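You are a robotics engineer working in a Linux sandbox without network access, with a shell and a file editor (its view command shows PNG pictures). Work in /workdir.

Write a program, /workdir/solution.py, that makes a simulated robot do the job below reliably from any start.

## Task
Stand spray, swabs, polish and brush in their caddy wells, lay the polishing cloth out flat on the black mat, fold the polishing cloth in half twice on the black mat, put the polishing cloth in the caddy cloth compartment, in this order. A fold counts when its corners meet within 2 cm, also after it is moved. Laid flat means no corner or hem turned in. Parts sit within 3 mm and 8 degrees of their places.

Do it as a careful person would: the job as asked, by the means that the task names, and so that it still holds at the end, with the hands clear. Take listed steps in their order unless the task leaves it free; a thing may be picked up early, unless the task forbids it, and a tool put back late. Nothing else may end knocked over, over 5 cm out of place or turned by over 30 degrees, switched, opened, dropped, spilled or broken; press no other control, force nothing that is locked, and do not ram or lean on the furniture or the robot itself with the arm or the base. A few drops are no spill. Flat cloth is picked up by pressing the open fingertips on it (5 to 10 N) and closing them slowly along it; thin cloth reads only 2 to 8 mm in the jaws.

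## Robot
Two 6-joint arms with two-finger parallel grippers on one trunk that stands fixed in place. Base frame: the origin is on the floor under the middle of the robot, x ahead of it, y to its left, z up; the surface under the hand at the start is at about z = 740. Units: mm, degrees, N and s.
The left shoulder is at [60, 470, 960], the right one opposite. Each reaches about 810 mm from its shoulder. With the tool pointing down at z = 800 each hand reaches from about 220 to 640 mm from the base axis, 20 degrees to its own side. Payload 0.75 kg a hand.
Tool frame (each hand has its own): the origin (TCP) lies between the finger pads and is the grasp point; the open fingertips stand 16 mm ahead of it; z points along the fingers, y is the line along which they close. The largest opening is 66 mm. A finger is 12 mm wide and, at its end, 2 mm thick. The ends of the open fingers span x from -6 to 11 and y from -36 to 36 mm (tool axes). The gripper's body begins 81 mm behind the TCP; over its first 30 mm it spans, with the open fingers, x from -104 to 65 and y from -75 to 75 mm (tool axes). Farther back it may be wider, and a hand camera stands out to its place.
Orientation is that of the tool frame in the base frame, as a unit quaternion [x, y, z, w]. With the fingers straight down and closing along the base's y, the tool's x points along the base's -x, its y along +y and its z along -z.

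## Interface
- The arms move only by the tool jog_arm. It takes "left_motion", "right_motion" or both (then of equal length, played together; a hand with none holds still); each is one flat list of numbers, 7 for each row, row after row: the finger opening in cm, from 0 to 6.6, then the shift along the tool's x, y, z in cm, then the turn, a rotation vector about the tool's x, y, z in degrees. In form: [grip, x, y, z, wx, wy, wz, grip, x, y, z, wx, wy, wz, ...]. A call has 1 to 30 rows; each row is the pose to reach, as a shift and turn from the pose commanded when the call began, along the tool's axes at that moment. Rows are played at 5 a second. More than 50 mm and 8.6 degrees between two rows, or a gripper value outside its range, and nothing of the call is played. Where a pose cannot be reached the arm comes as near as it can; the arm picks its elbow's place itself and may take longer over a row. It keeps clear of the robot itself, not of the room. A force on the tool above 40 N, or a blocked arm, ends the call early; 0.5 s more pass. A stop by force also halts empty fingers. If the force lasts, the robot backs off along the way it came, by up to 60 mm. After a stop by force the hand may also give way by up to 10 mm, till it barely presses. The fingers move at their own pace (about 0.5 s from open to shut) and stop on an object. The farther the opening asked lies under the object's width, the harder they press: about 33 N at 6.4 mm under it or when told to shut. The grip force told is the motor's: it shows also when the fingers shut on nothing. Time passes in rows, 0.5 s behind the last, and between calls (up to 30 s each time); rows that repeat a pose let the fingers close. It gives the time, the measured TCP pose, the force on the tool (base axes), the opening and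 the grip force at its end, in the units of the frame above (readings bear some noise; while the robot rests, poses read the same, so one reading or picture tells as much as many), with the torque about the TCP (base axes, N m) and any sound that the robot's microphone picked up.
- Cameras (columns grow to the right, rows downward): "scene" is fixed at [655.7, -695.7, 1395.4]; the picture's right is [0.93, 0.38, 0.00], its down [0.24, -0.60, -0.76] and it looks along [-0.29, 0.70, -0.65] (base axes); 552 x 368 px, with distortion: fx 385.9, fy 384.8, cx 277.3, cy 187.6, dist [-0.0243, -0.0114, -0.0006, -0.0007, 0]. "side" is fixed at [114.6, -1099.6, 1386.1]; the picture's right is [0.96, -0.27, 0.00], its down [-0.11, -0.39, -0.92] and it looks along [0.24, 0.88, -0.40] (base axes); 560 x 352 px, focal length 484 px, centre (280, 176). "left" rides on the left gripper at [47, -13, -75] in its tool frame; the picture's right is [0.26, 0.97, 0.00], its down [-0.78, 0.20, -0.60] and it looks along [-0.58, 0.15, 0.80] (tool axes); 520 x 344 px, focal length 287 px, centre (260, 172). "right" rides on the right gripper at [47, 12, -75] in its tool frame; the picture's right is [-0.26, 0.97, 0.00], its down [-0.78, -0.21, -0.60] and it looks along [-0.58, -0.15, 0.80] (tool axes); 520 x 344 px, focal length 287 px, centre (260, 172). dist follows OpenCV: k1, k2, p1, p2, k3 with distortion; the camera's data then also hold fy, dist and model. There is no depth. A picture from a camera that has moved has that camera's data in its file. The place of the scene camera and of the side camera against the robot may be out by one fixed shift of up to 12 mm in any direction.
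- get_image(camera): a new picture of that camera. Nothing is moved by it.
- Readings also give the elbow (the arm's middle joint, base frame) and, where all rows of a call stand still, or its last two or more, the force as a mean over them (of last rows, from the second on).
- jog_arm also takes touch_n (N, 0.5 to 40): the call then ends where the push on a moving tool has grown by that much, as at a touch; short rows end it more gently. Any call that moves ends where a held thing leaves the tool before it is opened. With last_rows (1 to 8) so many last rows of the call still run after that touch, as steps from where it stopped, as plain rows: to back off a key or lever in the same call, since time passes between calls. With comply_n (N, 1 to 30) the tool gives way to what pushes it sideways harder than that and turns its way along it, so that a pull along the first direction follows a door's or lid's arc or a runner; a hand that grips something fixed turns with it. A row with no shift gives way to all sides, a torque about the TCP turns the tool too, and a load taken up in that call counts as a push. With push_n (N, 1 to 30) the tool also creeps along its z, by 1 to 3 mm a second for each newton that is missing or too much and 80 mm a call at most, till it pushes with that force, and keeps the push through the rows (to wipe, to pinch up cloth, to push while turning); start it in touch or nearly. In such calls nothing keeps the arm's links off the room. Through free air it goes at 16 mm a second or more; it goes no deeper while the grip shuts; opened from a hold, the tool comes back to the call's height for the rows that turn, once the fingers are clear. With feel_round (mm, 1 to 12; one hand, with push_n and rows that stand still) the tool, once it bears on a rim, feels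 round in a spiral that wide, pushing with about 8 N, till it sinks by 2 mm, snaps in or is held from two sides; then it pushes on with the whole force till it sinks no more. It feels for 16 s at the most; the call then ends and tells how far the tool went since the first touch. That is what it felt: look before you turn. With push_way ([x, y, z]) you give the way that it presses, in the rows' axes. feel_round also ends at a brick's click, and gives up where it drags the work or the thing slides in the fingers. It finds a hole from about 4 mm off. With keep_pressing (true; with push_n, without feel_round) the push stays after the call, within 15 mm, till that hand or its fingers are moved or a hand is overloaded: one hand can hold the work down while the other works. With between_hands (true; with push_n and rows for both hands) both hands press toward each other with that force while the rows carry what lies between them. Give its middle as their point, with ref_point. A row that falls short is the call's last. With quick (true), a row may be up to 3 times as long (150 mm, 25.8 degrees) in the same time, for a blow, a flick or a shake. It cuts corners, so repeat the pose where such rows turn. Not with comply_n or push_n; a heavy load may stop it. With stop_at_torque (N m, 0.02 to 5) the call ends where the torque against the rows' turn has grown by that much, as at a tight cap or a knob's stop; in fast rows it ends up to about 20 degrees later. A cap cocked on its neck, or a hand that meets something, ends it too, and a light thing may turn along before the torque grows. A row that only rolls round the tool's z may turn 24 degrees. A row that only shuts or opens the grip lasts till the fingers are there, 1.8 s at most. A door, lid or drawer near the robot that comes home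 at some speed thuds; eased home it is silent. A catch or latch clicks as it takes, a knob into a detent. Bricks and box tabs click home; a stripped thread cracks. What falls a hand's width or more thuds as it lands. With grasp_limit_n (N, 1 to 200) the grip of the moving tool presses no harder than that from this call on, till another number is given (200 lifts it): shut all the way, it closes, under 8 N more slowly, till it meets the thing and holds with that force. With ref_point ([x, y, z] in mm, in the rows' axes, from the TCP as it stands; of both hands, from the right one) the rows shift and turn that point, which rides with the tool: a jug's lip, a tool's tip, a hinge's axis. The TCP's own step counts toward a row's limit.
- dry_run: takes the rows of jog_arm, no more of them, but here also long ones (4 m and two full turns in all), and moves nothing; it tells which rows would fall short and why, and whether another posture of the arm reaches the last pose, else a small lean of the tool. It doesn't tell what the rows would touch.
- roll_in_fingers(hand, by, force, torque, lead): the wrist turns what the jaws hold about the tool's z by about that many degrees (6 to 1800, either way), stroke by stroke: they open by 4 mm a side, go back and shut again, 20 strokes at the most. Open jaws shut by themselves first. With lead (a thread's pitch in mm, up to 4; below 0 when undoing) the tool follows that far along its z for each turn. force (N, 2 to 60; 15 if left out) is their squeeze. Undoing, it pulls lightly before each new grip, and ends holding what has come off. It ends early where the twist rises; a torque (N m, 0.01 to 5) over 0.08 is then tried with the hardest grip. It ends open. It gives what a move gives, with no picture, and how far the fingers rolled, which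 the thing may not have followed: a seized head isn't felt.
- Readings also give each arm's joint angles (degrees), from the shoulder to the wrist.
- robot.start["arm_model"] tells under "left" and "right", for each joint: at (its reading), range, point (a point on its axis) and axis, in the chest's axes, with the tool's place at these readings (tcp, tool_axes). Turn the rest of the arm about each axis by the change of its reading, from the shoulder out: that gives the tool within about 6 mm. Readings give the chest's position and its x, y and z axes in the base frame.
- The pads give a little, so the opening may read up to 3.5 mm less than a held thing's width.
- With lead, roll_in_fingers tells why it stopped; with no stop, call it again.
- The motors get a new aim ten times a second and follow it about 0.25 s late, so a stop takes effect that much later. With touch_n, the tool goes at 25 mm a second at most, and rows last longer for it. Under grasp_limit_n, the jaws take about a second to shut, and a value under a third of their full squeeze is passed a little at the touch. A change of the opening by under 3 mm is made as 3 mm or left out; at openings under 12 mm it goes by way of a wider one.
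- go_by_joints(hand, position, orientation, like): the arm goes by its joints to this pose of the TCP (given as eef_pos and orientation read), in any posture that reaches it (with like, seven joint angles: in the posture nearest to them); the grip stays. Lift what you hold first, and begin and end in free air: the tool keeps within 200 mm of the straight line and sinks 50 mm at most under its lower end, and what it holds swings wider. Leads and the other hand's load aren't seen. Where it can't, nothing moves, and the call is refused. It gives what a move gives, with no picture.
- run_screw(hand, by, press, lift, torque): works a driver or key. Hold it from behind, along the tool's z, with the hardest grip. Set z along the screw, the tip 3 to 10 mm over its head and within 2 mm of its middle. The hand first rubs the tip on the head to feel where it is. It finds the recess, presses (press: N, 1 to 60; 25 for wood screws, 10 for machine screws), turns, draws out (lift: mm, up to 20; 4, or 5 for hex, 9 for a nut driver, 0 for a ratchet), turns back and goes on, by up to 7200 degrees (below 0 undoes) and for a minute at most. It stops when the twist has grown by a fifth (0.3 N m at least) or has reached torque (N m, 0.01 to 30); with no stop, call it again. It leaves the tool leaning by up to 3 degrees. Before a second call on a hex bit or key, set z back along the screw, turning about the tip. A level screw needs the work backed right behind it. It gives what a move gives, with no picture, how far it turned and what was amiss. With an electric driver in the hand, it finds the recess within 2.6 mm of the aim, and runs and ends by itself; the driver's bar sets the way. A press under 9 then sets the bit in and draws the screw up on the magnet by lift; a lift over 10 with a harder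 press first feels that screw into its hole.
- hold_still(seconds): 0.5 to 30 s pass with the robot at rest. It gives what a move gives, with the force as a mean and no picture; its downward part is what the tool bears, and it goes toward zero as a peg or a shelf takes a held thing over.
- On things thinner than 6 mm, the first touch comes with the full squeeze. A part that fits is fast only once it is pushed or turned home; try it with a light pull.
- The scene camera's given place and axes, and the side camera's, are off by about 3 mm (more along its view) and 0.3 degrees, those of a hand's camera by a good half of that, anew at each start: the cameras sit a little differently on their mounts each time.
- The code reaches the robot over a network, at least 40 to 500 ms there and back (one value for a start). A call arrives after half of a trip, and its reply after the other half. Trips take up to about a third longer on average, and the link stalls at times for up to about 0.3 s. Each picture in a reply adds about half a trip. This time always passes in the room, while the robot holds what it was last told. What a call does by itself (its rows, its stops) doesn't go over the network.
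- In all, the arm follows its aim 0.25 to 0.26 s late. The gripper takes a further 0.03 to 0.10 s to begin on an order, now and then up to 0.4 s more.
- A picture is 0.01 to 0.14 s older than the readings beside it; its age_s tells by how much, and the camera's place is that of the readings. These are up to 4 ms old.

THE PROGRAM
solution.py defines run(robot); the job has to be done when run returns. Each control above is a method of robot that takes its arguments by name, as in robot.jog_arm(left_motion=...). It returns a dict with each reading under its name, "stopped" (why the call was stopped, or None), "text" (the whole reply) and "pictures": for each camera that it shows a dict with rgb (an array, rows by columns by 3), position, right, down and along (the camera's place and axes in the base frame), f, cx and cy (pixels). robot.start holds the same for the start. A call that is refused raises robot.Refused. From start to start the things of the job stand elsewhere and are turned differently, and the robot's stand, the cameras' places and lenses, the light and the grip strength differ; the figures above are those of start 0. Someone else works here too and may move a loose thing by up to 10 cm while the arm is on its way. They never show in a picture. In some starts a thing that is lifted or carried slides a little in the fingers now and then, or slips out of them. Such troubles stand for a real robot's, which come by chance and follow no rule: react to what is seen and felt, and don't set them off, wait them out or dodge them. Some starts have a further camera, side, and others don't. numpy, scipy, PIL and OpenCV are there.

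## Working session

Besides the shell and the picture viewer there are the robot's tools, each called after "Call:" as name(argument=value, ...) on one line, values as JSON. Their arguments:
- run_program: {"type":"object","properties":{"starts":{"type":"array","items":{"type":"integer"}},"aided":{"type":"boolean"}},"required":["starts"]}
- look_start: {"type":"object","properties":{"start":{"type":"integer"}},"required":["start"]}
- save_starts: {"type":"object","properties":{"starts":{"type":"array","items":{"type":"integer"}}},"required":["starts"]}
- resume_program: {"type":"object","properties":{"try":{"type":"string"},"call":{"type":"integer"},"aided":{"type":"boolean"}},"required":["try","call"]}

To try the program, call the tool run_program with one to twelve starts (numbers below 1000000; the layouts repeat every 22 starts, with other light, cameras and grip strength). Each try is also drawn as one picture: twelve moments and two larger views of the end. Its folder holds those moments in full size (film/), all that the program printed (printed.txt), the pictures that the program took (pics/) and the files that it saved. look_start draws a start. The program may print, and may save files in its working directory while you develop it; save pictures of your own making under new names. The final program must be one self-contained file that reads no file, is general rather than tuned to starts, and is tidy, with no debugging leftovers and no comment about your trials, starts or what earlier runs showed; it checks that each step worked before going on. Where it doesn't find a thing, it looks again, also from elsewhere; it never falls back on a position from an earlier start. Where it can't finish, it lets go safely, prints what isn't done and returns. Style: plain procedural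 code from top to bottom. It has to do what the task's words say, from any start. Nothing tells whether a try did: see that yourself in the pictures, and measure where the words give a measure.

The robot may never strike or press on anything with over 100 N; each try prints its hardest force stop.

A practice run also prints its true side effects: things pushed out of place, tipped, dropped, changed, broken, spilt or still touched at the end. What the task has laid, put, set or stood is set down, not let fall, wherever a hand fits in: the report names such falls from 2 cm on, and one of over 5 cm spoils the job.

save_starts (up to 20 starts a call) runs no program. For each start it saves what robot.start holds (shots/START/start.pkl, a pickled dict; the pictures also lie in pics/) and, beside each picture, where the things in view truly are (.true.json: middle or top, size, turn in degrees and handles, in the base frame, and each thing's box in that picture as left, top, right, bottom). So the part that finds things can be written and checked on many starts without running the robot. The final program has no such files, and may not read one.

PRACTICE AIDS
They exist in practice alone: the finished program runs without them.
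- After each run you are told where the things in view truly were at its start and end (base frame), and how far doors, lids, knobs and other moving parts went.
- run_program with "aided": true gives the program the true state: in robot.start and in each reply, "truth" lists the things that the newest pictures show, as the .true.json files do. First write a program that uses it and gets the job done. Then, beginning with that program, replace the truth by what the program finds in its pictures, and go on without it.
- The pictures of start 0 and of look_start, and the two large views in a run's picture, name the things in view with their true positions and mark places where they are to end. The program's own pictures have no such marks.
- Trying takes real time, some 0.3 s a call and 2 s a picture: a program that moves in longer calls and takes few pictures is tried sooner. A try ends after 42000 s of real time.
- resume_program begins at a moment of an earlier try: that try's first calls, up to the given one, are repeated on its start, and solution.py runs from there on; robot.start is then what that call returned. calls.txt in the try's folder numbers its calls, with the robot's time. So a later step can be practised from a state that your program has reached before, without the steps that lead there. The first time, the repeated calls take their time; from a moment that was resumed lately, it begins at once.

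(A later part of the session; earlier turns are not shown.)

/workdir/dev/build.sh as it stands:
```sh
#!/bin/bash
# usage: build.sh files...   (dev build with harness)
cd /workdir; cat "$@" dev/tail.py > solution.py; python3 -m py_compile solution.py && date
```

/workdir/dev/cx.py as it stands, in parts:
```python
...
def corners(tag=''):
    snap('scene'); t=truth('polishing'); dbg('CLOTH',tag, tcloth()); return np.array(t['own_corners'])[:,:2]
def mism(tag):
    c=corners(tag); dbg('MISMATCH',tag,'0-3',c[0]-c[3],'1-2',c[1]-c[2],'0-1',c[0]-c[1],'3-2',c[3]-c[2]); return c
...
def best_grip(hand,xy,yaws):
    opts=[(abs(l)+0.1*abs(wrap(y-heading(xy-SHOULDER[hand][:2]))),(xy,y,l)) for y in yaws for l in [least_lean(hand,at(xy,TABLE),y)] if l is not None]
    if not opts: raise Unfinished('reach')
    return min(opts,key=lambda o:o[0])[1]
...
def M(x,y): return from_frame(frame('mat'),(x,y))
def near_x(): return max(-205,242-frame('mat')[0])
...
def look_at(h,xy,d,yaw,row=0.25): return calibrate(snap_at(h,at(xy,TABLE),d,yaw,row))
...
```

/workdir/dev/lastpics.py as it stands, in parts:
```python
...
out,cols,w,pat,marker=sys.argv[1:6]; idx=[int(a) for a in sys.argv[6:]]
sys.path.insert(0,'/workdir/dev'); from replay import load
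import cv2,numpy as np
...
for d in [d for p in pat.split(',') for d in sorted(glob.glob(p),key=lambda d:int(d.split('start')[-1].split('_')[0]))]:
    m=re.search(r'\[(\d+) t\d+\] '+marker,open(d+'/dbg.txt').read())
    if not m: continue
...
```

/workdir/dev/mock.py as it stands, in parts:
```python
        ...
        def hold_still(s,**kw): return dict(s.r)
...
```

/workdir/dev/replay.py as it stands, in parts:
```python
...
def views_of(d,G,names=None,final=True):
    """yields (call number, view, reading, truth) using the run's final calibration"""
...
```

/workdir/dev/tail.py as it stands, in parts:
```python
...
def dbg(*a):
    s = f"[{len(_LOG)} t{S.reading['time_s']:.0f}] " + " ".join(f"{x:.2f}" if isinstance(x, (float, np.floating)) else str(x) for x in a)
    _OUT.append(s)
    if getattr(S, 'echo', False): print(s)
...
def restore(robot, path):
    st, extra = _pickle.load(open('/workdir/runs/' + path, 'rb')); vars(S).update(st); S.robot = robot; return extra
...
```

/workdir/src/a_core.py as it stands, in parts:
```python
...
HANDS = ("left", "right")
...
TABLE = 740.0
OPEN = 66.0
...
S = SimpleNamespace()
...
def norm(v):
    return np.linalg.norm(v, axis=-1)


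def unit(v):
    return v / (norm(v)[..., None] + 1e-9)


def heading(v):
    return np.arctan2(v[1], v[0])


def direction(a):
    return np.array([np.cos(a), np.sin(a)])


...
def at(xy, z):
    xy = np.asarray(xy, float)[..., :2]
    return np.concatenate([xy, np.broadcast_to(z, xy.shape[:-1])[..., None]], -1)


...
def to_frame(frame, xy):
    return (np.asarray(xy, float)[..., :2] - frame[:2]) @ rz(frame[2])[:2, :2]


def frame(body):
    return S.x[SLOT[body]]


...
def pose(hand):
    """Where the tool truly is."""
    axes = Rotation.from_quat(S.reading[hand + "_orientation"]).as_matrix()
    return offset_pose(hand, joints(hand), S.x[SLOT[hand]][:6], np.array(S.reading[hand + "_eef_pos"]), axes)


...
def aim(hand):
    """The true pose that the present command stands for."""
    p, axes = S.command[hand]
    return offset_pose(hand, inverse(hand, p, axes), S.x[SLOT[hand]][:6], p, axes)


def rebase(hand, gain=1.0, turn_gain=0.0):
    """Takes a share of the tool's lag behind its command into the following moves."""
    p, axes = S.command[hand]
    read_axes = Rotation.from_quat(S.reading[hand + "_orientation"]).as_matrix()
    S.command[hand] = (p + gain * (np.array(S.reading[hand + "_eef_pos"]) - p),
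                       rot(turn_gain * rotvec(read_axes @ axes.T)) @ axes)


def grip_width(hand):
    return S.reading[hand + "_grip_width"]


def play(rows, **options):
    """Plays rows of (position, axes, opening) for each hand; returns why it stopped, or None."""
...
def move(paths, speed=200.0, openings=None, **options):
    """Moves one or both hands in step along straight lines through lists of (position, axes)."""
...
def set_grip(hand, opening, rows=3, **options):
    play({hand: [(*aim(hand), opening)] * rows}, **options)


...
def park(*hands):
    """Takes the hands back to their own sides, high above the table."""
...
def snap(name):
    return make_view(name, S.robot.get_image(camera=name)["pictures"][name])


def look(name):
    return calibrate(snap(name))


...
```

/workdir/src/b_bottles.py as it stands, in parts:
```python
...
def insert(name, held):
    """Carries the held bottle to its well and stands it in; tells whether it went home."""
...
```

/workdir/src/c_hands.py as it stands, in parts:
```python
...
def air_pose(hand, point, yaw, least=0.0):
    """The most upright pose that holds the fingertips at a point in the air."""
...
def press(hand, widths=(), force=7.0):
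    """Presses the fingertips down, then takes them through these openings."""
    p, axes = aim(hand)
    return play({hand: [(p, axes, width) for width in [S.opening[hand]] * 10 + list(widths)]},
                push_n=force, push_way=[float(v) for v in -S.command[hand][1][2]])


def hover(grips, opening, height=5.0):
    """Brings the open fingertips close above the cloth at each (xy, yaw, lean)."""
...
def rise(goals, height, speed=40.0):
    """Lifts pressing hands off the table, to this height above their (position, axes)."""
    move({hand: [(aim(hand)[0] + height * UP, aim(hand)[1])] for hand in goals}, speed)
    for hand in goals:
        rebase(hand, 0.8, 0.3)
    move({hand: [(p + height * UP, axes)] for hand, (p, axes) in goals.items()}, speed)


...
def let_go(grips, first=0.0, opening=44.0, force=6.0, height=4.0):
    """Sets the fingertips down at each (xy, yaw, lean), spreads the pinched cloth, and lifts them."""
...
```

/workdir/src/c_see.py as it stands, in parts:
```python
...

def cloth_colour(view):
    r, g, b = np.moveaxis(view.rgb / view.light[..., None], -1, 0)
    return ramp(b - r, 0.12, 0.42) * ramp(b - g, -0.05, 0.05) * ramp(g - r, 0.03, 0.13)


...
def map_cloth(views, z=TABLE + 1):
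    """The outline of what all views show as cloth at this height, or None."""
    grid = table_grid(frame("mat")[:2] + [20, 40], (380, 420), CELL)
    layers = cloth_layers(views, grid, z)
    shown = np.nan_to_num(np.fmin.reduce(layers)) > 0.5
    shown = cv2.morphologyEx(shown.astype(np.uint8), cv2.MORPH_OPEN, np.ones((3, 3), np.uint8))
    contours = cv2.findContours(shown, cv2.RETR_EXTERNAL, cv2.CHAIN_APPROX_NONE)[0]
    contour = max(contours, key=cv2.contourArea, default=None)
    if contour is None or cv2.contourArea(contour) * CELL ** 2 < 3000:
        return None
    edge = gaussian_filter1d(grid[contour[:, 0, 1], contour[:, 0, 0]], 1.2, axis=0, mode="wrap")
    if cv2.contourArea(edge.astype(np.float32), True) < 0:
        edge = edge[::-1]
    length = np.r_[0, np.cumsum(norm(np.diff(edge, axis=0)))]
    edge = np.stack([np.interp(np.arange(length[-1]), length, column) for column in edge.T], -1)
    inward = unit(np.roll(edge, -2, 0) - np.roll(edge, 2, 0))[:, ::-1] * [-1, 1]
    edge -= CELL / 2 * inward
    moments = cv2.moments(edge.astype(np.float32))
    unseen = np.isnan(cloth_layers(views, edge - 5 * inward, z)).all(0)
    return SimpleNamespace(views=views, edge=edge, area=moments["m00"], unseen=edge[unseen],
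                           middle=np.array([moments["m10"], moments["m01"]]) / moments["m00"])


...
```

```bash
cd /workdir && sed -n '/CHECKPOINT bottles/,$p' runs/015_start2/dbg.txt | cut -c1-230 | head -60; python3 dev/lastpics.py view/a.png 3 520 'runs/015_start2' 'MISMATCH fold1' 0 1 2 3 4 5
```

```text
[200 t217] CHECKPOINT bottles
[201 t217] CLOTH  ([[552, -34, 741], [571, -123, 742], [655, -274, 741], [438, -162, 741]], 0.34, 784.0)
[219 t249] shut right 2.60 None
[221 t251] pinched {'right': (2.6, array([-3.4, -0.6, 20.5]))}
[232 t269] CLOTH  ([[558, -30, 741], [558, -118, 741], [417, -267, 741], [333, 17, 743]], 0.59, 782.0)
[242 t282] grips (array([364.8,  -1.2]), np.float64(-1.4910918245980178), np.float64(0.0)) B (array([ 438.2, -243.3]), np.float64(1.9921648464342505), np.float64(0.0)) B
[250 t301] shut left 2.60 None
[251 t310] shut right 2.60 None
[253 t313] pinched {'left': (2.6, array([-4.1,  2.5, 17.2])), 'right': (2.6, array([-4.7, -1.5, 21.5]))}
[257 t319] CLOTH hang ([[688, 26, 783], [663, -251, 776], [643, -274, 1011], [683, -1, 1018]], 0.12, 1044.0)
[257 t319] span 266.42 260.00
[261 t327] CLOTH laid ([[613, 21, 742], [573, -266, 742], [318, -248, 755], [348, 48, 747]], 0.89, 778.0)
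[273 t348] CLOTH released ([[612, 21, 742], [572, -266, 742], [294, -244, 741], [322, 51, 741]], 0.98, 749.0)
[274 t348] CLOTH  ([[612, 21, 742], [572, -266, 742], [294, -244, 741], [322, 51, 741]], 0.98, 749.0)
[294 t375] drag {'left': array([-11.2,  18.2]), 'right': array([-24.9,  14. ])}
[308 t397] CLOTH smoothed ([[609, 24, 742], [557, -261, 742], [273, -228, 741], [315, 66, 741]], 0.99, 748.0)
[309 t397] CLOTH  ([[609, 24, 742], [557, -261, 742], [273, -228, 741], [315, 66, 741]], 0.99, 748.0)
[339 t436] CHECKPOINT flat
[347 t454] shut left 2.20 None
[348 t463] shut right 5.20 None
[350 t469] shut right 2.20 None
[352 t472] pinched {'left': (2.2, array([-4.9,  1.4, 17.9])), 'right': (1.9, array([-3.6,  2.6, 22.7]))}
[353 t472] CLOTH pinched1 ([[576, 40, 741], [537, -251, 742], [296, -232, 741], [329, 64, 741]], 0.83, 778.0)
[357 t476] CLOTH hang ([[537, 32, 787], [525, -254, 773], [509, -282, 796], [536, 14, 776]], 0.1, 922.0)
[357 t476] MISMATCH hang 0-3 [ 1. 18.] 1-2 [16. 28.] 0-1 [ 12. 286.] 3-2 [ 27. 296.]
[357 t476] span 252.90 257.31
[368 t497] CLOTH fold1 ([[457, 34, 741], [443, -259, 741], [406, -285, 741], [468, 8, 741]], 0.5, 762.0)
[368 t497] MISMATCH fold1 0-3 [-11.  26.] 1-2 [37. 26.] 0-1 [ 14. 293.] 3-2 [ 62. 293.]
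[384 t522] CHECKPOINT fold1
[385 t522] CLOTH  ([[457, 34, 741], [443, -259, 741], [406, -285, 741], [468, 8, 741]], 0.5, 762.0)
[394 t538] shut right 9.20 None
[396 t548] shut right 8.10 None
[398 t558] shut right 8.90 None
[401 t562] pinched {'right': (19.6, array([-2.6, -1.4, 23.3]))}
[402 t562] CLOTH pinched2 ([[457, 19, 742], [448, -243, 741], [412, -269, 741], [467, 3, 741]], 0.46, 767.0)
[405 t565] CLOTH hang ([[457, 19, 742], [448, -243, 741], [412, -269, 741], [467, 3, 741]], 0.46, 767.0)
[405 t565] MISMATCH hang 0-3 [-10.  16.] 1-2 [36. 26.] 0-1 [  9. 262.] 3-2 [ 55. 272.]
[414 t584] CLOTH fold2 ([[457, 19, 742], [448, -243, 741], [412, -269, 741], [467, 3, 741]], 0.46, 767.0)
[414 t584] MISMATCH fold2 0-3 [-10.  16.] 1-2 [36. 26.] 0-1 [  9. 262.] 3-2 [ 55. 272.]
[414 t584] CHECKPOINT fold2
[426 t602] spine 26.10 -90.76 [  10.3 -235.1] [169.9  53.5]
[433 t622] shut left 5.20 None
[435 t624]    REPLY None ['left hand out of reach, approached as far as the arm can: row 1 (row 1: the arm is stretched; short by 0.0 mm and 0.0 degrees)']
[435 t625] shut left 19.60 None
[437 t626]    REPLY None ['left hand out of reach, approached as far as the arm can: row 1 (row 1: the arm is stretched; short by 0.0 mm and 0.0 degrees)']
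[437 t626] shut left 19.60 None
[440 t630] pinched {'left': (20.0, array([ 2.4, -4.1, 28.1]))}
[441 t630] CLOTH pinched3 ([[453, 14, 741], [445, -241, 741], [408, -274, 741], [461, -1, 741]], 0.43, 779.0)
[441 t630] MISMATCH pinched3 0-3 [-8. 15.] 1-2 [37. 33.] 0-1 [  8. 255.] 3-2 [ 53. 273.]
[443 t633] CLOTH hang ([[453, 14, 742], [445, -241, 741], [409, -275, 741], [461, -1, 741]], 0.47, 767.0)
[443 t633] MISMATCH hang 0-3 [-8. 15.] 1-2 [36. 34.] 0-1 [  8. 255.] 3-2 [ 52. 274.]
[455 t659] CLOTH end ([[453, 14, 742], [445, -241, 741], [409, -275, 741], [461, -1, 741]], 0.47, 767.0)
[455 t659] MISMATCH end 0-3 [-8. 15.] 1-2 [36. 34.] 0-1 [  8. 255.] 3-2 [ 52. 274.]
real 1684
```

View /workdir/view/a.png

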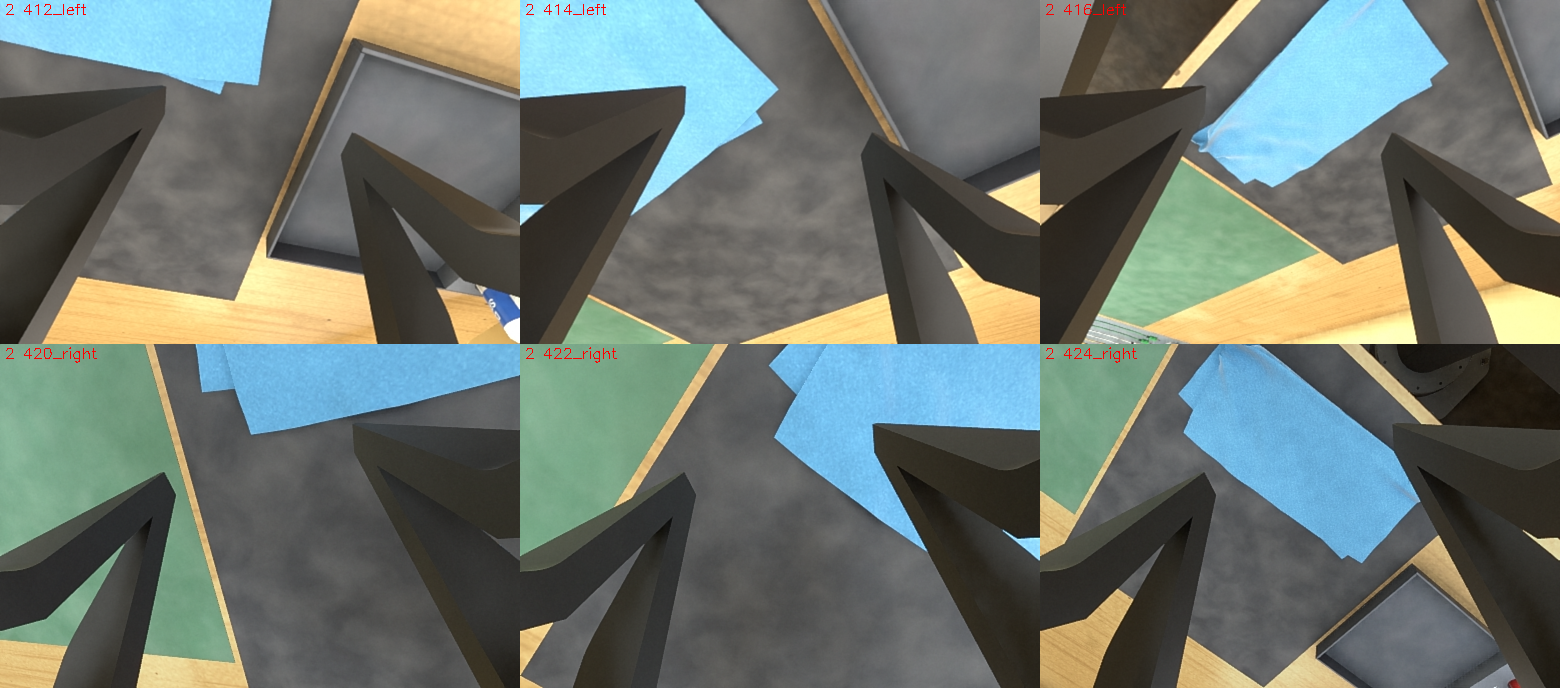

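```bash
cd /workdir && cat > dev/e10.py <<'EOF'
RUN=int(os.path.basename(os.getcwd()).split('_')[0]) if os.path.basename(os.getcwd())[:3].isdigit() else 0
def fold1b(V):
    c=corners()
    u=unit(c[0]+c[1]-c[2]-c[3]); v=np.array([-u[1],u[0]]); a=heading(u); am=frame('mat')[2]
    src={'left':(c[0]+c[3])/2-V['in1']*v+V['dx'][0]*u,'right':(c[1]+c[2])/2+V['in1']*v+V['dx'][1]*u}
    yaw=dict(zip(HANDS,V['yaw']))
    g={h:best_grip(h,src[h],[a+yaw[h]]) for h in HANDS}
    goals=hover(g,V['open1'],5)
    for h in HANDS:
        look(h); press(h,force=V['force']); look(h); dbg('pressed',h,to_frame(np.r_[src[h],a],pose(h)[0]),pose(h)[0][2]-goals[h][0][2])
        for ws in V['steps']:
            play({h:[(*aim(h),w) for w in ws]},push_n=V['force'],push_way=[float(x) for x in -S.command[h][1][2]]); snap(h); n=corners()
            dbg('STEP',h,grip_width(h),to_frame(np.r_[src[h],a],pose(h)[0]),'moved',[to_frame(np.r_[c[i],a],n[i]) for i in range(4)])
    rise(goals,28); [snap(h) for h in HANDS]; n=corners(); dbg('STEP risen',[to_frame(np.r_[src[h],a],pose(h)[0]) for h in HANDS],'moved',[to_frame(np.r_[c[i],a],n[i]) for i in range(4)])
    half=norm(src['left']-src['right'])/2+V['taut']/2; mid=(src['left']+src['right'])/2; cy=0; xs=near_x()+35
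    def both(xy,z,a=am,lean=0.1): return {h:[air_pose(h,at(xy+s*half*direction(a+np.pi/2),TABLE+z),yaw[h]+a,lean)] for h,s in (('left',1),('right',-1))}
    move(both(mid,170,a),80); [snap(h) for h in HANDS]
    for h in HANDS: rebase(h,0.6,0.3)
    move(both(M(xs+200,cy),160),80); S.robot.hold_still(seconds=1); mism('hang'); dbg('span',norm(pose('left')[0]-pose('right')[0]),2*half)
    move(both(M(xs+60,cy),25),80); move(both(M(xs,cy),18,am,0),50); [snap(h) for h in HANDS]
    g={h:best_grip(h,M(xs,cy+s*half),[yaw[h]+am]) for h,s in (('left',1),('right',-1))}
    let_go(g,opening=24,force=0,height=5); [snap(h) for h in HANDS]; park(*HANDS); c=mism('fold1')
    for h,s in (('left',1),('right',-1)):
        set_grip(h,OPEN); look_at(h,M(xs+40,s*100),220,None); park(h)
def run(robot):
    restore(robot,'015_start2/cp_flat.pkl')
    V=dict(in1=20,dx=(0,0),yaw=(np.pi/2,-np.pi/2),open1=30,force=7,taut=0,steps=[[26,22],[18,14],[10,6],[0,0]])
    V.update([{},dict(in1=7)][RUN%2]); dbg('variant',V)
    fold1b(V)
EOF
dev/build.sh src/a_core.py src/b_bottles.py src/c_see.py src/c_hands.py dev/cx.py dev/e10.py; python3 -c "import mujoco" 2>&1 | tail -1; sed -n '336,341p' runs/015_start2/calls.txt | cut -c1-150
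```

```text
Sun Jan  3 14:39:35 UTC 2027
336 432.0 s get_image
337 433.4 s jog_arm
338 433.5 s get_image
339 436.0 s jog_arm
340 442.4 s jog_arm
341 443.3 s jog_arm
```

Call:
resume_program(try="015_start2", call=339, aided=true)

```text
start 2: the program ran to its end; ended at 514 s after 73 calls; force stops 0; side effects: none; picture: runs/016_start2/film.png
truly, at the start (base frame, mm): spray bottle middle [320.0, 141.0, 791.0], turned 13.0 degrees; swab tube middle [345.0, 429.0, 781.0], turned -164.0 degrees; polish bottle middle [362.0, 231.0, 777.0], turned -114.0 degrees; lens brush middle [348.0, 370.0, 780.0], turned -121.0 degrees; polishing cloth middle [557.0, -151.0, 754.0], its own corners [[552.0, -34.0, 741.0], [571.0, -123.0, 742.0], [655.0, -274.0, 741.0], [438.0, -162.0, 741.0]], 34% lying open; black mat top [496.0, -123.0, 740.0], turned -96.0 degrees; caddy cloth compartment top [527.0, 181.0, 744.0], turned -96.0 degrees; disc care caddy middle [531.0, 220.0, 753.0], turned -96.0 degrees
truly, at the end (base frame, mm): spray bottle middle [614.0, 311.0, 795.0], turned 59.0 degrees; swab tube middle [565.0, 317.0, 785.0], turned -109.0 degrees; polish bottle middle [518.0, 322.0, 781.0], turned -82.0 degrees; lens brush middle [473.0, 326.0, 784.0], turned -107.0 degrees; polishing cloth middle [384.0, -113.0, 743.0], its own corners [[457.0, 38.0, 743.0], [444.0, -254.0, 745.0], [439.0, -270.0, 741.0], [464.0, 27.0, 741.0]], 51% lying open; black mat top [496.0, -123.0, 740.0], turned -96.0 degrees; caddy cloth compartment top [527.0, 180.0, 744.0], turned -96.0 degrees; disc care caddy middle [531.0, 220.0, 753.0], turned -96.0 degrees
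```

Call:
resume_program(try="015_start2", call=339, aided=true)

```text
start 2: the program ran to its end; ended at 513 s after 72 calls; force stops 0; side effects: none; picture: runs/017_start2/film.png
truly, at the start (base frame, mm): spray bottle middle [320.0, 141.0, 791.0], turned 13.0 degrees; swab tube middle [345.0, 429.0, 781.0], turned -164.0 degrees; polish bottle middle [362.0, 231.0, 777.0], turned -114.0 degrees; lens brush middle [348.0, 370.0, 780.0], turned -121.0 degrees; polishing cloth middle [557.0, -151.0, 754.0], its own corners [[552.0, -34.0, 741.0], [571.0, -123.0, 742.0], [655.0, -274.0, 741.0], [438.0, -162.0, 741.0]], 34% lying open; black mat top [496.0, -123.0, 740.0], turned -96.0 degrees; caddy cloth compartment top [527.0, 181.0, 744.0], turned -96.0 degrees; disc care caddy middle [531.0, 220.0, 753.0], turned -96.0 degrees
truly, at the end (base frame, mm): spray bottle middle [614.0, 311.0, 795.0], turned 59.0 degrees; swab tube middle [565.0, 317.0, 785.0], turned -109.0 degrees; polish bottle middle [518.0, 322.0, 781.0], turned -82.0 degrees; lens brush middle [473.0, 326.0, 784.0], turned -107.0 degrees; polishing cloth middle [389.0, -115.0, 742.0], its own corners [[477.0, 27.0, 742.0], [442.0, -262.0, 744.0], [439.0, -272.0, 741.0], [472.0, 24.0, 741.0]], 51% lying open; black mat top [496.0, -123.0, 740.0], turned -96.0 degrees; caddy cloth compartment top [527.0, 180.0, 744.0], turned -96.0 degrees; disc care caddy middle [531.0, 220.0, 753.0], turned -96.0 degrees
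```

```bash
cd /workdir; for r in 016 017; do sed 's/array//g' runs/${r}_start2/dbg.txt | grep -v CLOTH | cut -c1-190; done; ls -la --time-style=full-iso runs/016_start2 runs/017_start2 | head -30; ls runs/017_start2/pics | tr '\n' ' '
```

```text
[0 t436] variant {'in1': 20, 'dx': (0, 0), 'yaw': (1.5707963267948966, -1.5707963267948966), 'open1': 30, 'force': 7, 'taut': 0, 'steps': [[26, 22], [18, 14], [10, 6], [0, 0]]}
[12 t452] pressed left [ 3.5 -4.3] -3.46
[15 t454] STEP left 20.40 [ 3.3 -4.9] moved [([-4.5,  3.5]), ([0., 0.]), ([-0.1,  1. ]), ([7.7, 3. ])]
[18 t456] STEP left 13.70 [ 4.7 -5.8] moved [([-13.2,   8.4]), ([0.6, 3.1]), ([-0.5,  4. ]), ([14.5,  4.9])]
[21 t458] STEP left 5.50 [ 4.5 -6. ] moved [([-15.4,  10.1]), ([0.3, 5.1]), ([-0. ,  8.1]), ([21.2,  7.8])]
[24 t460] STEP left 2.20 [ 4.6 -6.2] moved [([-31.1,  14.1]), ([ 2.6, 11.4]), ([-0.3, 10. ]), ([33.1,  9.3])]
[27 t464] pressed right [ 3.1 -0.7] -3.41
[30 t465] STEP right 20.40 [4.3 0.6] moved [([-30.2,  15.2]), ([ 3.5, 11.6]), ([8.2, 7.1]), ([30.2,  8. ])]
[33 t467] STEP right 12.60 [5. 1.] moved [([-29.1,  14.4]), ([-1.3,  9.9]), ([12.6,  3.7]), ([27.5,  5.6])]
[36 t470] STEP right 5.50 [4.7 1.2] moved [([-27.8,  12.5]), ([-6. ,  7.3]), ([16.9,  2.2]), ([26.6,  4.5])]
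[39 t471] STEP right 1.90 [4.8 1.2] moved [([-27.7,  11.5]), ([-9. ,  6.9]), ([19.1,  0.5]), ([25.8,  3.3])]
[44 t474] STEP risen [([-4.9, -2.3]), ([-0.8, -1. ])] moved [([-35.6,  10.5]), ([-19.1,   7.6]), ([17.1,  0.2]), ([18. ,  1.3])]
[50 t480] MISMATCH hang 0-3 [2. 7.] 1-2 [17. 17.] 0-1 [ 11. 285.] 3-2 [ 26. 295.]
[50 t480] span 252.10 253.31
[65 t501] MISMATCH fold1 0-3 [-7. 11.] 1-2 [ 5. 16.] 0-1 [ 13. 292.] 3-2 [ 25. 297.]
real 323
[0 t436] variant {'in1': 7, 'dx': (0, 0), 'yaw': (1.5707963267948966, -1.5707963267948966), 'open1': 30, 'force': 7, 'taut': 0, 'steps': [[26, 22], [18, 14], [10, 6], [0, 0]]}
[11 t451] pressed left [ 2.8 -3. ] -2.89
[14 t453] STEP left 20.40 [ 4.4 -3.9] moved [([-3.2,  1.6]), ([0., 0.]), ([-0.1,  1. ]), ([7.7, 3. ])]
[17 t455] STEP left 12.20 [ 4.  -4.3] moved [([-7.7,  5. ]), ([0., 0.]), ([-1.4,  2.8]), ([11.5,  4.5])]
[20 t457] STEP left 5.20 [ 4.1 -4.4] moved [([-10.8,   5.7]), ([0.9, 1.1]), ([-2.8,  5.7]), ([18.3,  6.4])]
[23 t459] STEP left 2.20 [ 4.  -4.4] moved [([-10.9,   6.6]), ([0.9, 1.1]), ([-2.9,  6.7]), ([19.3,  6.5])]
[26 t462] pressed right [3.4 0.5] -3.14
[29 t464] STEP right 20.70 [3.7 1.9] moved [([-10.9,   6.6]), ([0.7, 2.1]), ([4.4, 4.6]), ([18.5,  5.4])]
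[32 t466] STEP right 12.60 [3.9 2.3] moved [([-10.9,   6.6]), ([-2.2,  1.7]), ([8.8, 2.1]), ([18.6,  4.4])]
[35 t468] STEP right 4.80 [5.7 3.2] moved [([-10.7,   4.7]), ([-9.1, -0.2]), ([15. ,  0.9]), ([17.9,  2.3])]
[38 t469] STEP right 2.20 [5.6 3.2] moved [([-10.7,   4.7]), ([-9.1, -0.2]), ([15.1, -0.1]), ([17.9,  2.3])]
[43 t473] STEP risen [([-3.6,  1.5]), ([-0.7, -1.6])] moved [([-20.6,   3.4]), ([-19.5,   2.5]), ([14.9,  1.9]), ([12.9,  1.7])]
[49 t478] MISMATCH hang 0-3 [7. 3.] 1-2 [ 9. 10.] 0-1 [ 45. 282.] 3-2 [ 47. 289.]
[49 t478] span 281.89 279.30
[64 t500] MISMATCH fold1 0-3 [5. 3.] 1-2 [ 3. 10.] 0-1 [ 35. 289.] 3-2 [ 33. 296.]
real 254
runs/016_start2:
total 1760
drwxr-xr-x  4 agent agent    4096 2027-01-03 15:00:17.421190645 +0000 .
drwxr-xr-x 76 agent agent    4096 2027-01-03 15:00:29.957191103 +0000 ..
-rw-r--r--  1 agent agent    8268 1970-01-01 00:00:00.000000000 +0000 calls.txt
-rw-r--r--  1 agent agent    2867 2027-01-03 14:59:57.648744008 +0000 dbg.txt
drwxr-xr-x  2 agent agent    4096 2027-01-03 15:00:17.129190634 +0000 film
-rw-r--r--  1 agent agent 1473820 1970-01-01 00:00:00.000000000 +0000 film.png
-rw-r--r--  1 agent agent  228522 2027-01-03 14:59:57.645189922 +0000 log.pkl
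drwxr-xr-x  2 agent agent    4096 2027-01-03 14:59:54.091061510 +0000 pics
-rw-r--r--  1 agent agent       0 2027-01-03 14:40:02.697596272 +0000 printed.txt
-rw-r--r--  1 agent agent   64932 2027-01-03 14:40:02.405146237 +0000 solution.py

runs/017_start2:
total 1648
drwxr-xr-x  4 agent agent    4096 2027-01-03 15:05:00.933201007 +0000 .
drwxr-xr-x 76 agent agent    4096 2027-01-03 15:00:29.957191103 +0000 ..
-rw-r--r--  1 agent agent    8248 1970-01-01 00:00:00.000000000 +0000 calls.txt
-rw-r--r--  1 agent agent    2855 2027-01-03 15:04:47.482498402 +0000 dbg.txt
drwxr-xr-x  2 agent agent    4096 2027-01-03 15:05:00.897201006 +0000 film
-rw-r--r--  1 agent agent 1360929 1970-01-01 00:00:00.000000000 +0000 film.png
-rw-r--r--  1 agent agent  225017 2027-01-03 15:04:47.480293042 +0000 log.pkl
drwxr-xr-x  2 agent agent    4096 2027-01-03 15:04:45.514267820 +0000 pics
-rw-r--r--  1 agent agent       0 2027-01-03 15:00:30.321068870 +0000 printed.txt
-rw-r--r--  1 agent agent   64932 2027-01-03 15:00:29.969191103 +0000 solution.py
384_scene.json 384_scene.png 392_left.json 392_left.png 394_left.json 394_left.png 396_left.json 396_left.png 397_scene.json 397_scene.png 399_left.json 399_left.png 400_scene.json 400_scene.png 402_left.json 402_left.png 403_scene.json 403_scene.png 405_left.json 405_left.png 406_scene.json 406_scene.png 407_right.json 407_right.png 409_right.json 409_right.png 411_right.json 411_right.png 412_scene.json 412_scene.png 414_right.json 414_right.png 415_scene.json 415_scene.png 417_right.json 417_right.png 418_scene.json 418_scene.png 420_right.json 420_right.png 421_scene.json 421_scene.png 424_left.json 424_left.png 425_right.json 425_right.png 426_scene.json 426_scene.png 428_left.json 428_left.png 429_right.json 429_right.png 432_scene.json 432_scene.png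 435_left.json 435_left.png 436_right.json 436_right.png 444_left.json 444_left.png 445_right.json 445_right.png 447_scene.json 447_scene.png 450_left.json 450_left.png 454_right.json 454_right.png 
```

```bash
cd /workdir && cat > dev/enh.py <<'EOF'
"""enh.py out cols crop(x0,y0,x1,y1) scale files: contrast-enhanced cloth crops"""
import sys,cv2,numpy as np
out,cols,crop,scale=sys.argv[1:5]; x0,y0,x1,y1=map(int,crop.split(',')); tiles=[]
for f in sys.argv[5:]:
    im=cv2.imread(f).astype(np.float32)[y0:y1,x0:x1]; b,g,r=np.moveaxis(im,-1,0); m=(b-r)>30
    L=cv2.GaussianBlur(im.mean(2),(0,0),0.8)
    if m.sum()>100:
        med=np.median(L[m]); e=np.clip(150+(L-med)*4,0,255); im=np.where(m[...,None],np.stack([e,e*0.9,e*0.7],-1),im)
    im=cv2.resize(im.astype(np.uint8),None,fx=float(scale),fy=float(scale),interpolation=cv2.INTER_CUBIC)
    cv2.putText(im,f.split('/')[-3][:3]+' '+f.split('/')[-1][:-4],(4,14),0,0.5,(0,0,255),1); tiles.append(im)
cols=int(cols); tiles+=[tiles[0]*0]*(-len(tiles)%cols)
cv2.imwrite(out,np.vstack([np.hstack(tiles[i:i+cols]) for i in range(0,len(tiles),cols)]))
EOF
P=runs/017_start2/pics; python3 dev/enh.py view/a.png 4 130,0,400,220 1.45 $P/394_left.png $P/399_left.png $P/405_left.png $P/424_left.png $P/409_right.png $P/414_right.png $P/420_right.png $P/425_right.png $P/428_left.png $P/429_right.png $P/444_left.png $P/445_right.png
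```

```text
(no output)
```

View /workdir/view/a.png

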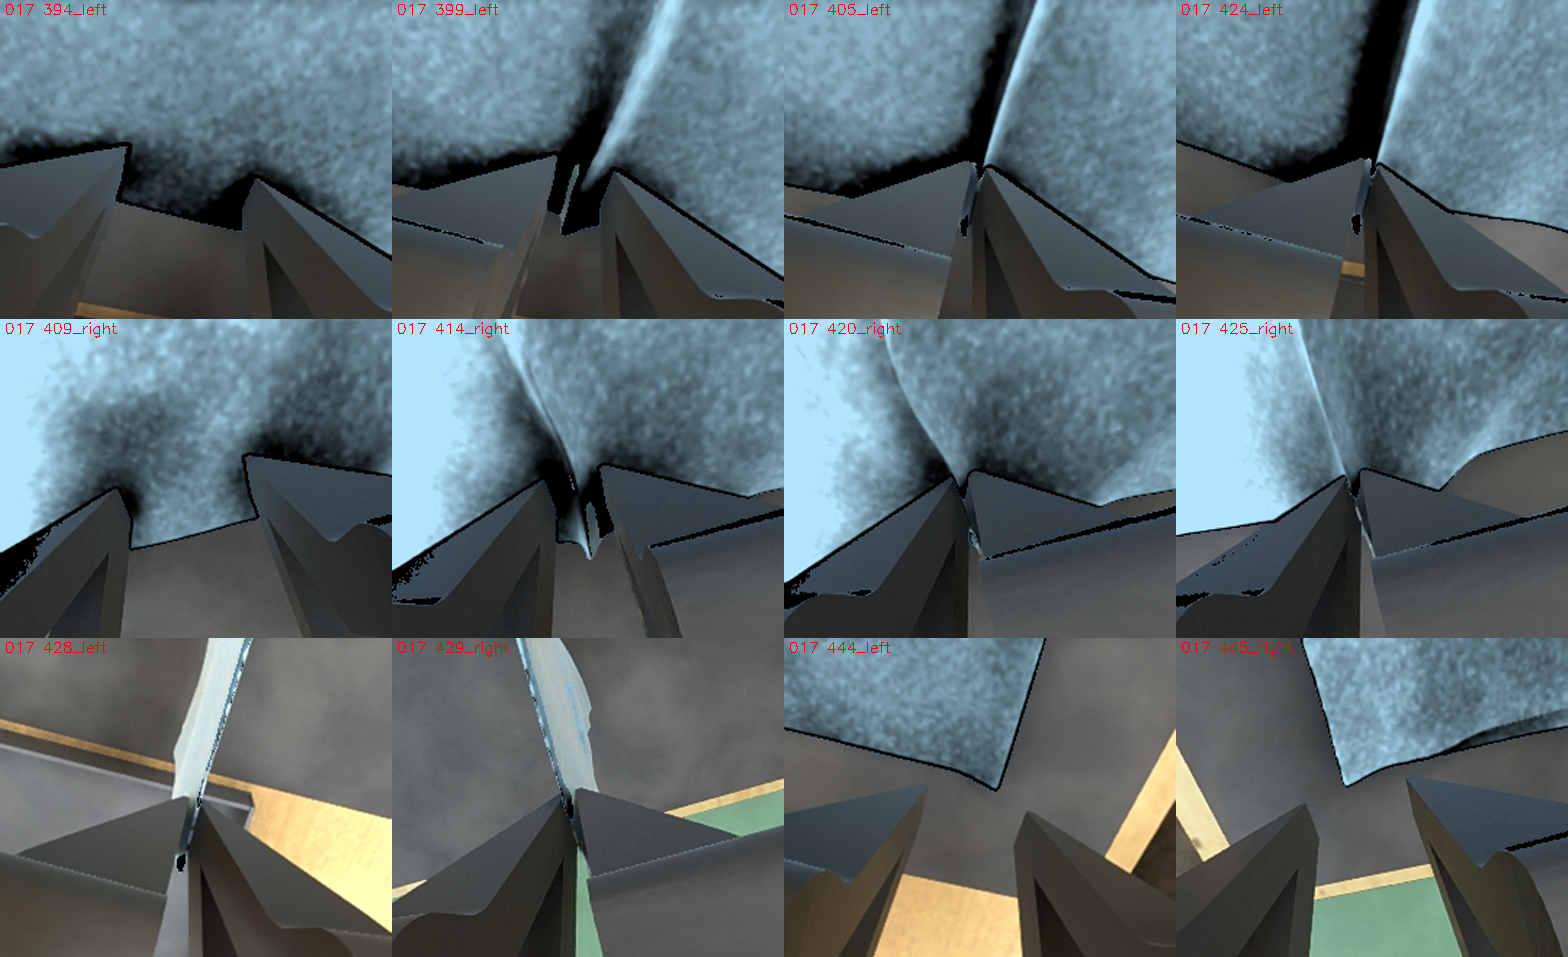

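```bash
cd /workdir
cat > dev/ortho.py <<'EOF'
"""ortho.py out cols 'runglob' marker[,marker] k half scale: top-down enhanced picture from the k-th hand picture(s) after a dbg marker"""
import sys,glob,re,cv2,numpy as np
sys.path.insert(0,'/workdir/dev'); from replay import *
G={'dbg':lambda *a:0}; exec(open('/workdir/src/a_core.py').read()+open('/workdir/src/c_see.py').read(),G)
out,cols,pat,markers,ks,half,scale=sys.argv[1:8]; half=float(half); scale=float(scale); tiles=[]
for d in [d for p in pat.split(',') for d in sorted(glob.glob(p),key=lambda d:int(d.split('start')[-1].split('_')[0]))]:
    text=open(d+'/dbg.txt').read(); V=None
    for marker in markers.split(','):
      for m in re.finditer(r'\[(\d+) t\d+\] '+marker,text):
        if V is None: V=list(views_of(d,G,('left','right')))
        vs=[v for v in V if v[0]>int(m[1])]; vs=[vs[int(k)] for k in ks.split(',') if int(k)<len(vs)]
        if not vs: continue
        t=next((v[3]['polishing cloth'] for v in vs if 'polishing cloth' in v[3]),None)
        c=np.array(t['centre'][:2]) if t else G['frame']('mat')[:2]
        grid=G['table_grid'](c,(half,half),1/scale)[::-1,::-1]; acc=0; ws=0
        for _,v,_,_ in vs:
            px=G['project'](v,G['at'](grid,742)); w=G['sample'](cv2.distanceTransform(np.pad(v.free,1).astype(np.uint8),cv2.DIST_L2,3)[1:-1,1:-1],px).clip(0,40)**2
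            im=np.stack([G['sample'](v.rgb[...,k],px) for k in (2,1,0)],-1); m_=(G['sample'](G['cloth_colour'](v),px)>0.5)&(w>0)
            if m_.sum()>100:
                L=im.mean(2); bg=cv2.GaussianBlur(L*m_,(0,0),25*scale)/(cv2.GaussianBlur(m_*1.0,(0,0),25*scale)+1e-6); e=np.clip(170+(L/(bg+1)-1)*600,40,255); im=np.where(m_[...,None],np.stack([e,e*0.9,e*0.7],-1),im*0.6)
            acc=acc+im*w[...,None]; ws=ws+w
        im=np.ascontiguousarray((acc/(ws[...,None]+1e-6)).astype(np.uint8))
        if t:
            for i,p in enumerate(t['own_corners']):
                q=(int((c[1]+half-p[1])*scale),int((c[0]+half-p[0])*scale)); cv2.circle(im,q,2,(0,0,255),-1); cv2.putText(im,str(i),q,0,0.45,(0,0,255),1)
        cv2.putText(im,f"{d.split('start')[-1]} {marker[-10:]} {m[1]} {t and t['lies_open']}",(4,14),0,0.5,(0,255,255),1); tiles.append(im)
cols=int(cols); tiles+=[tiles[0]*0]*(-len(tiles)%cols)
cv2.imwrite(out,np.vstack([np.hstack(tiles[i:i+cols]) for i in range(0,len(tiles),cols)]))
EOF
python3 dev/ortho.py view/a.png 4 'runs/015_start0,runs/015_start3,runs/015_start9,runs/015_start11,runs/015_start12,runs/015_start17' 'CLOTH released,CLOTH smoothed' 0,1,2,3 195 1.0
```

```text
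(no output)
```

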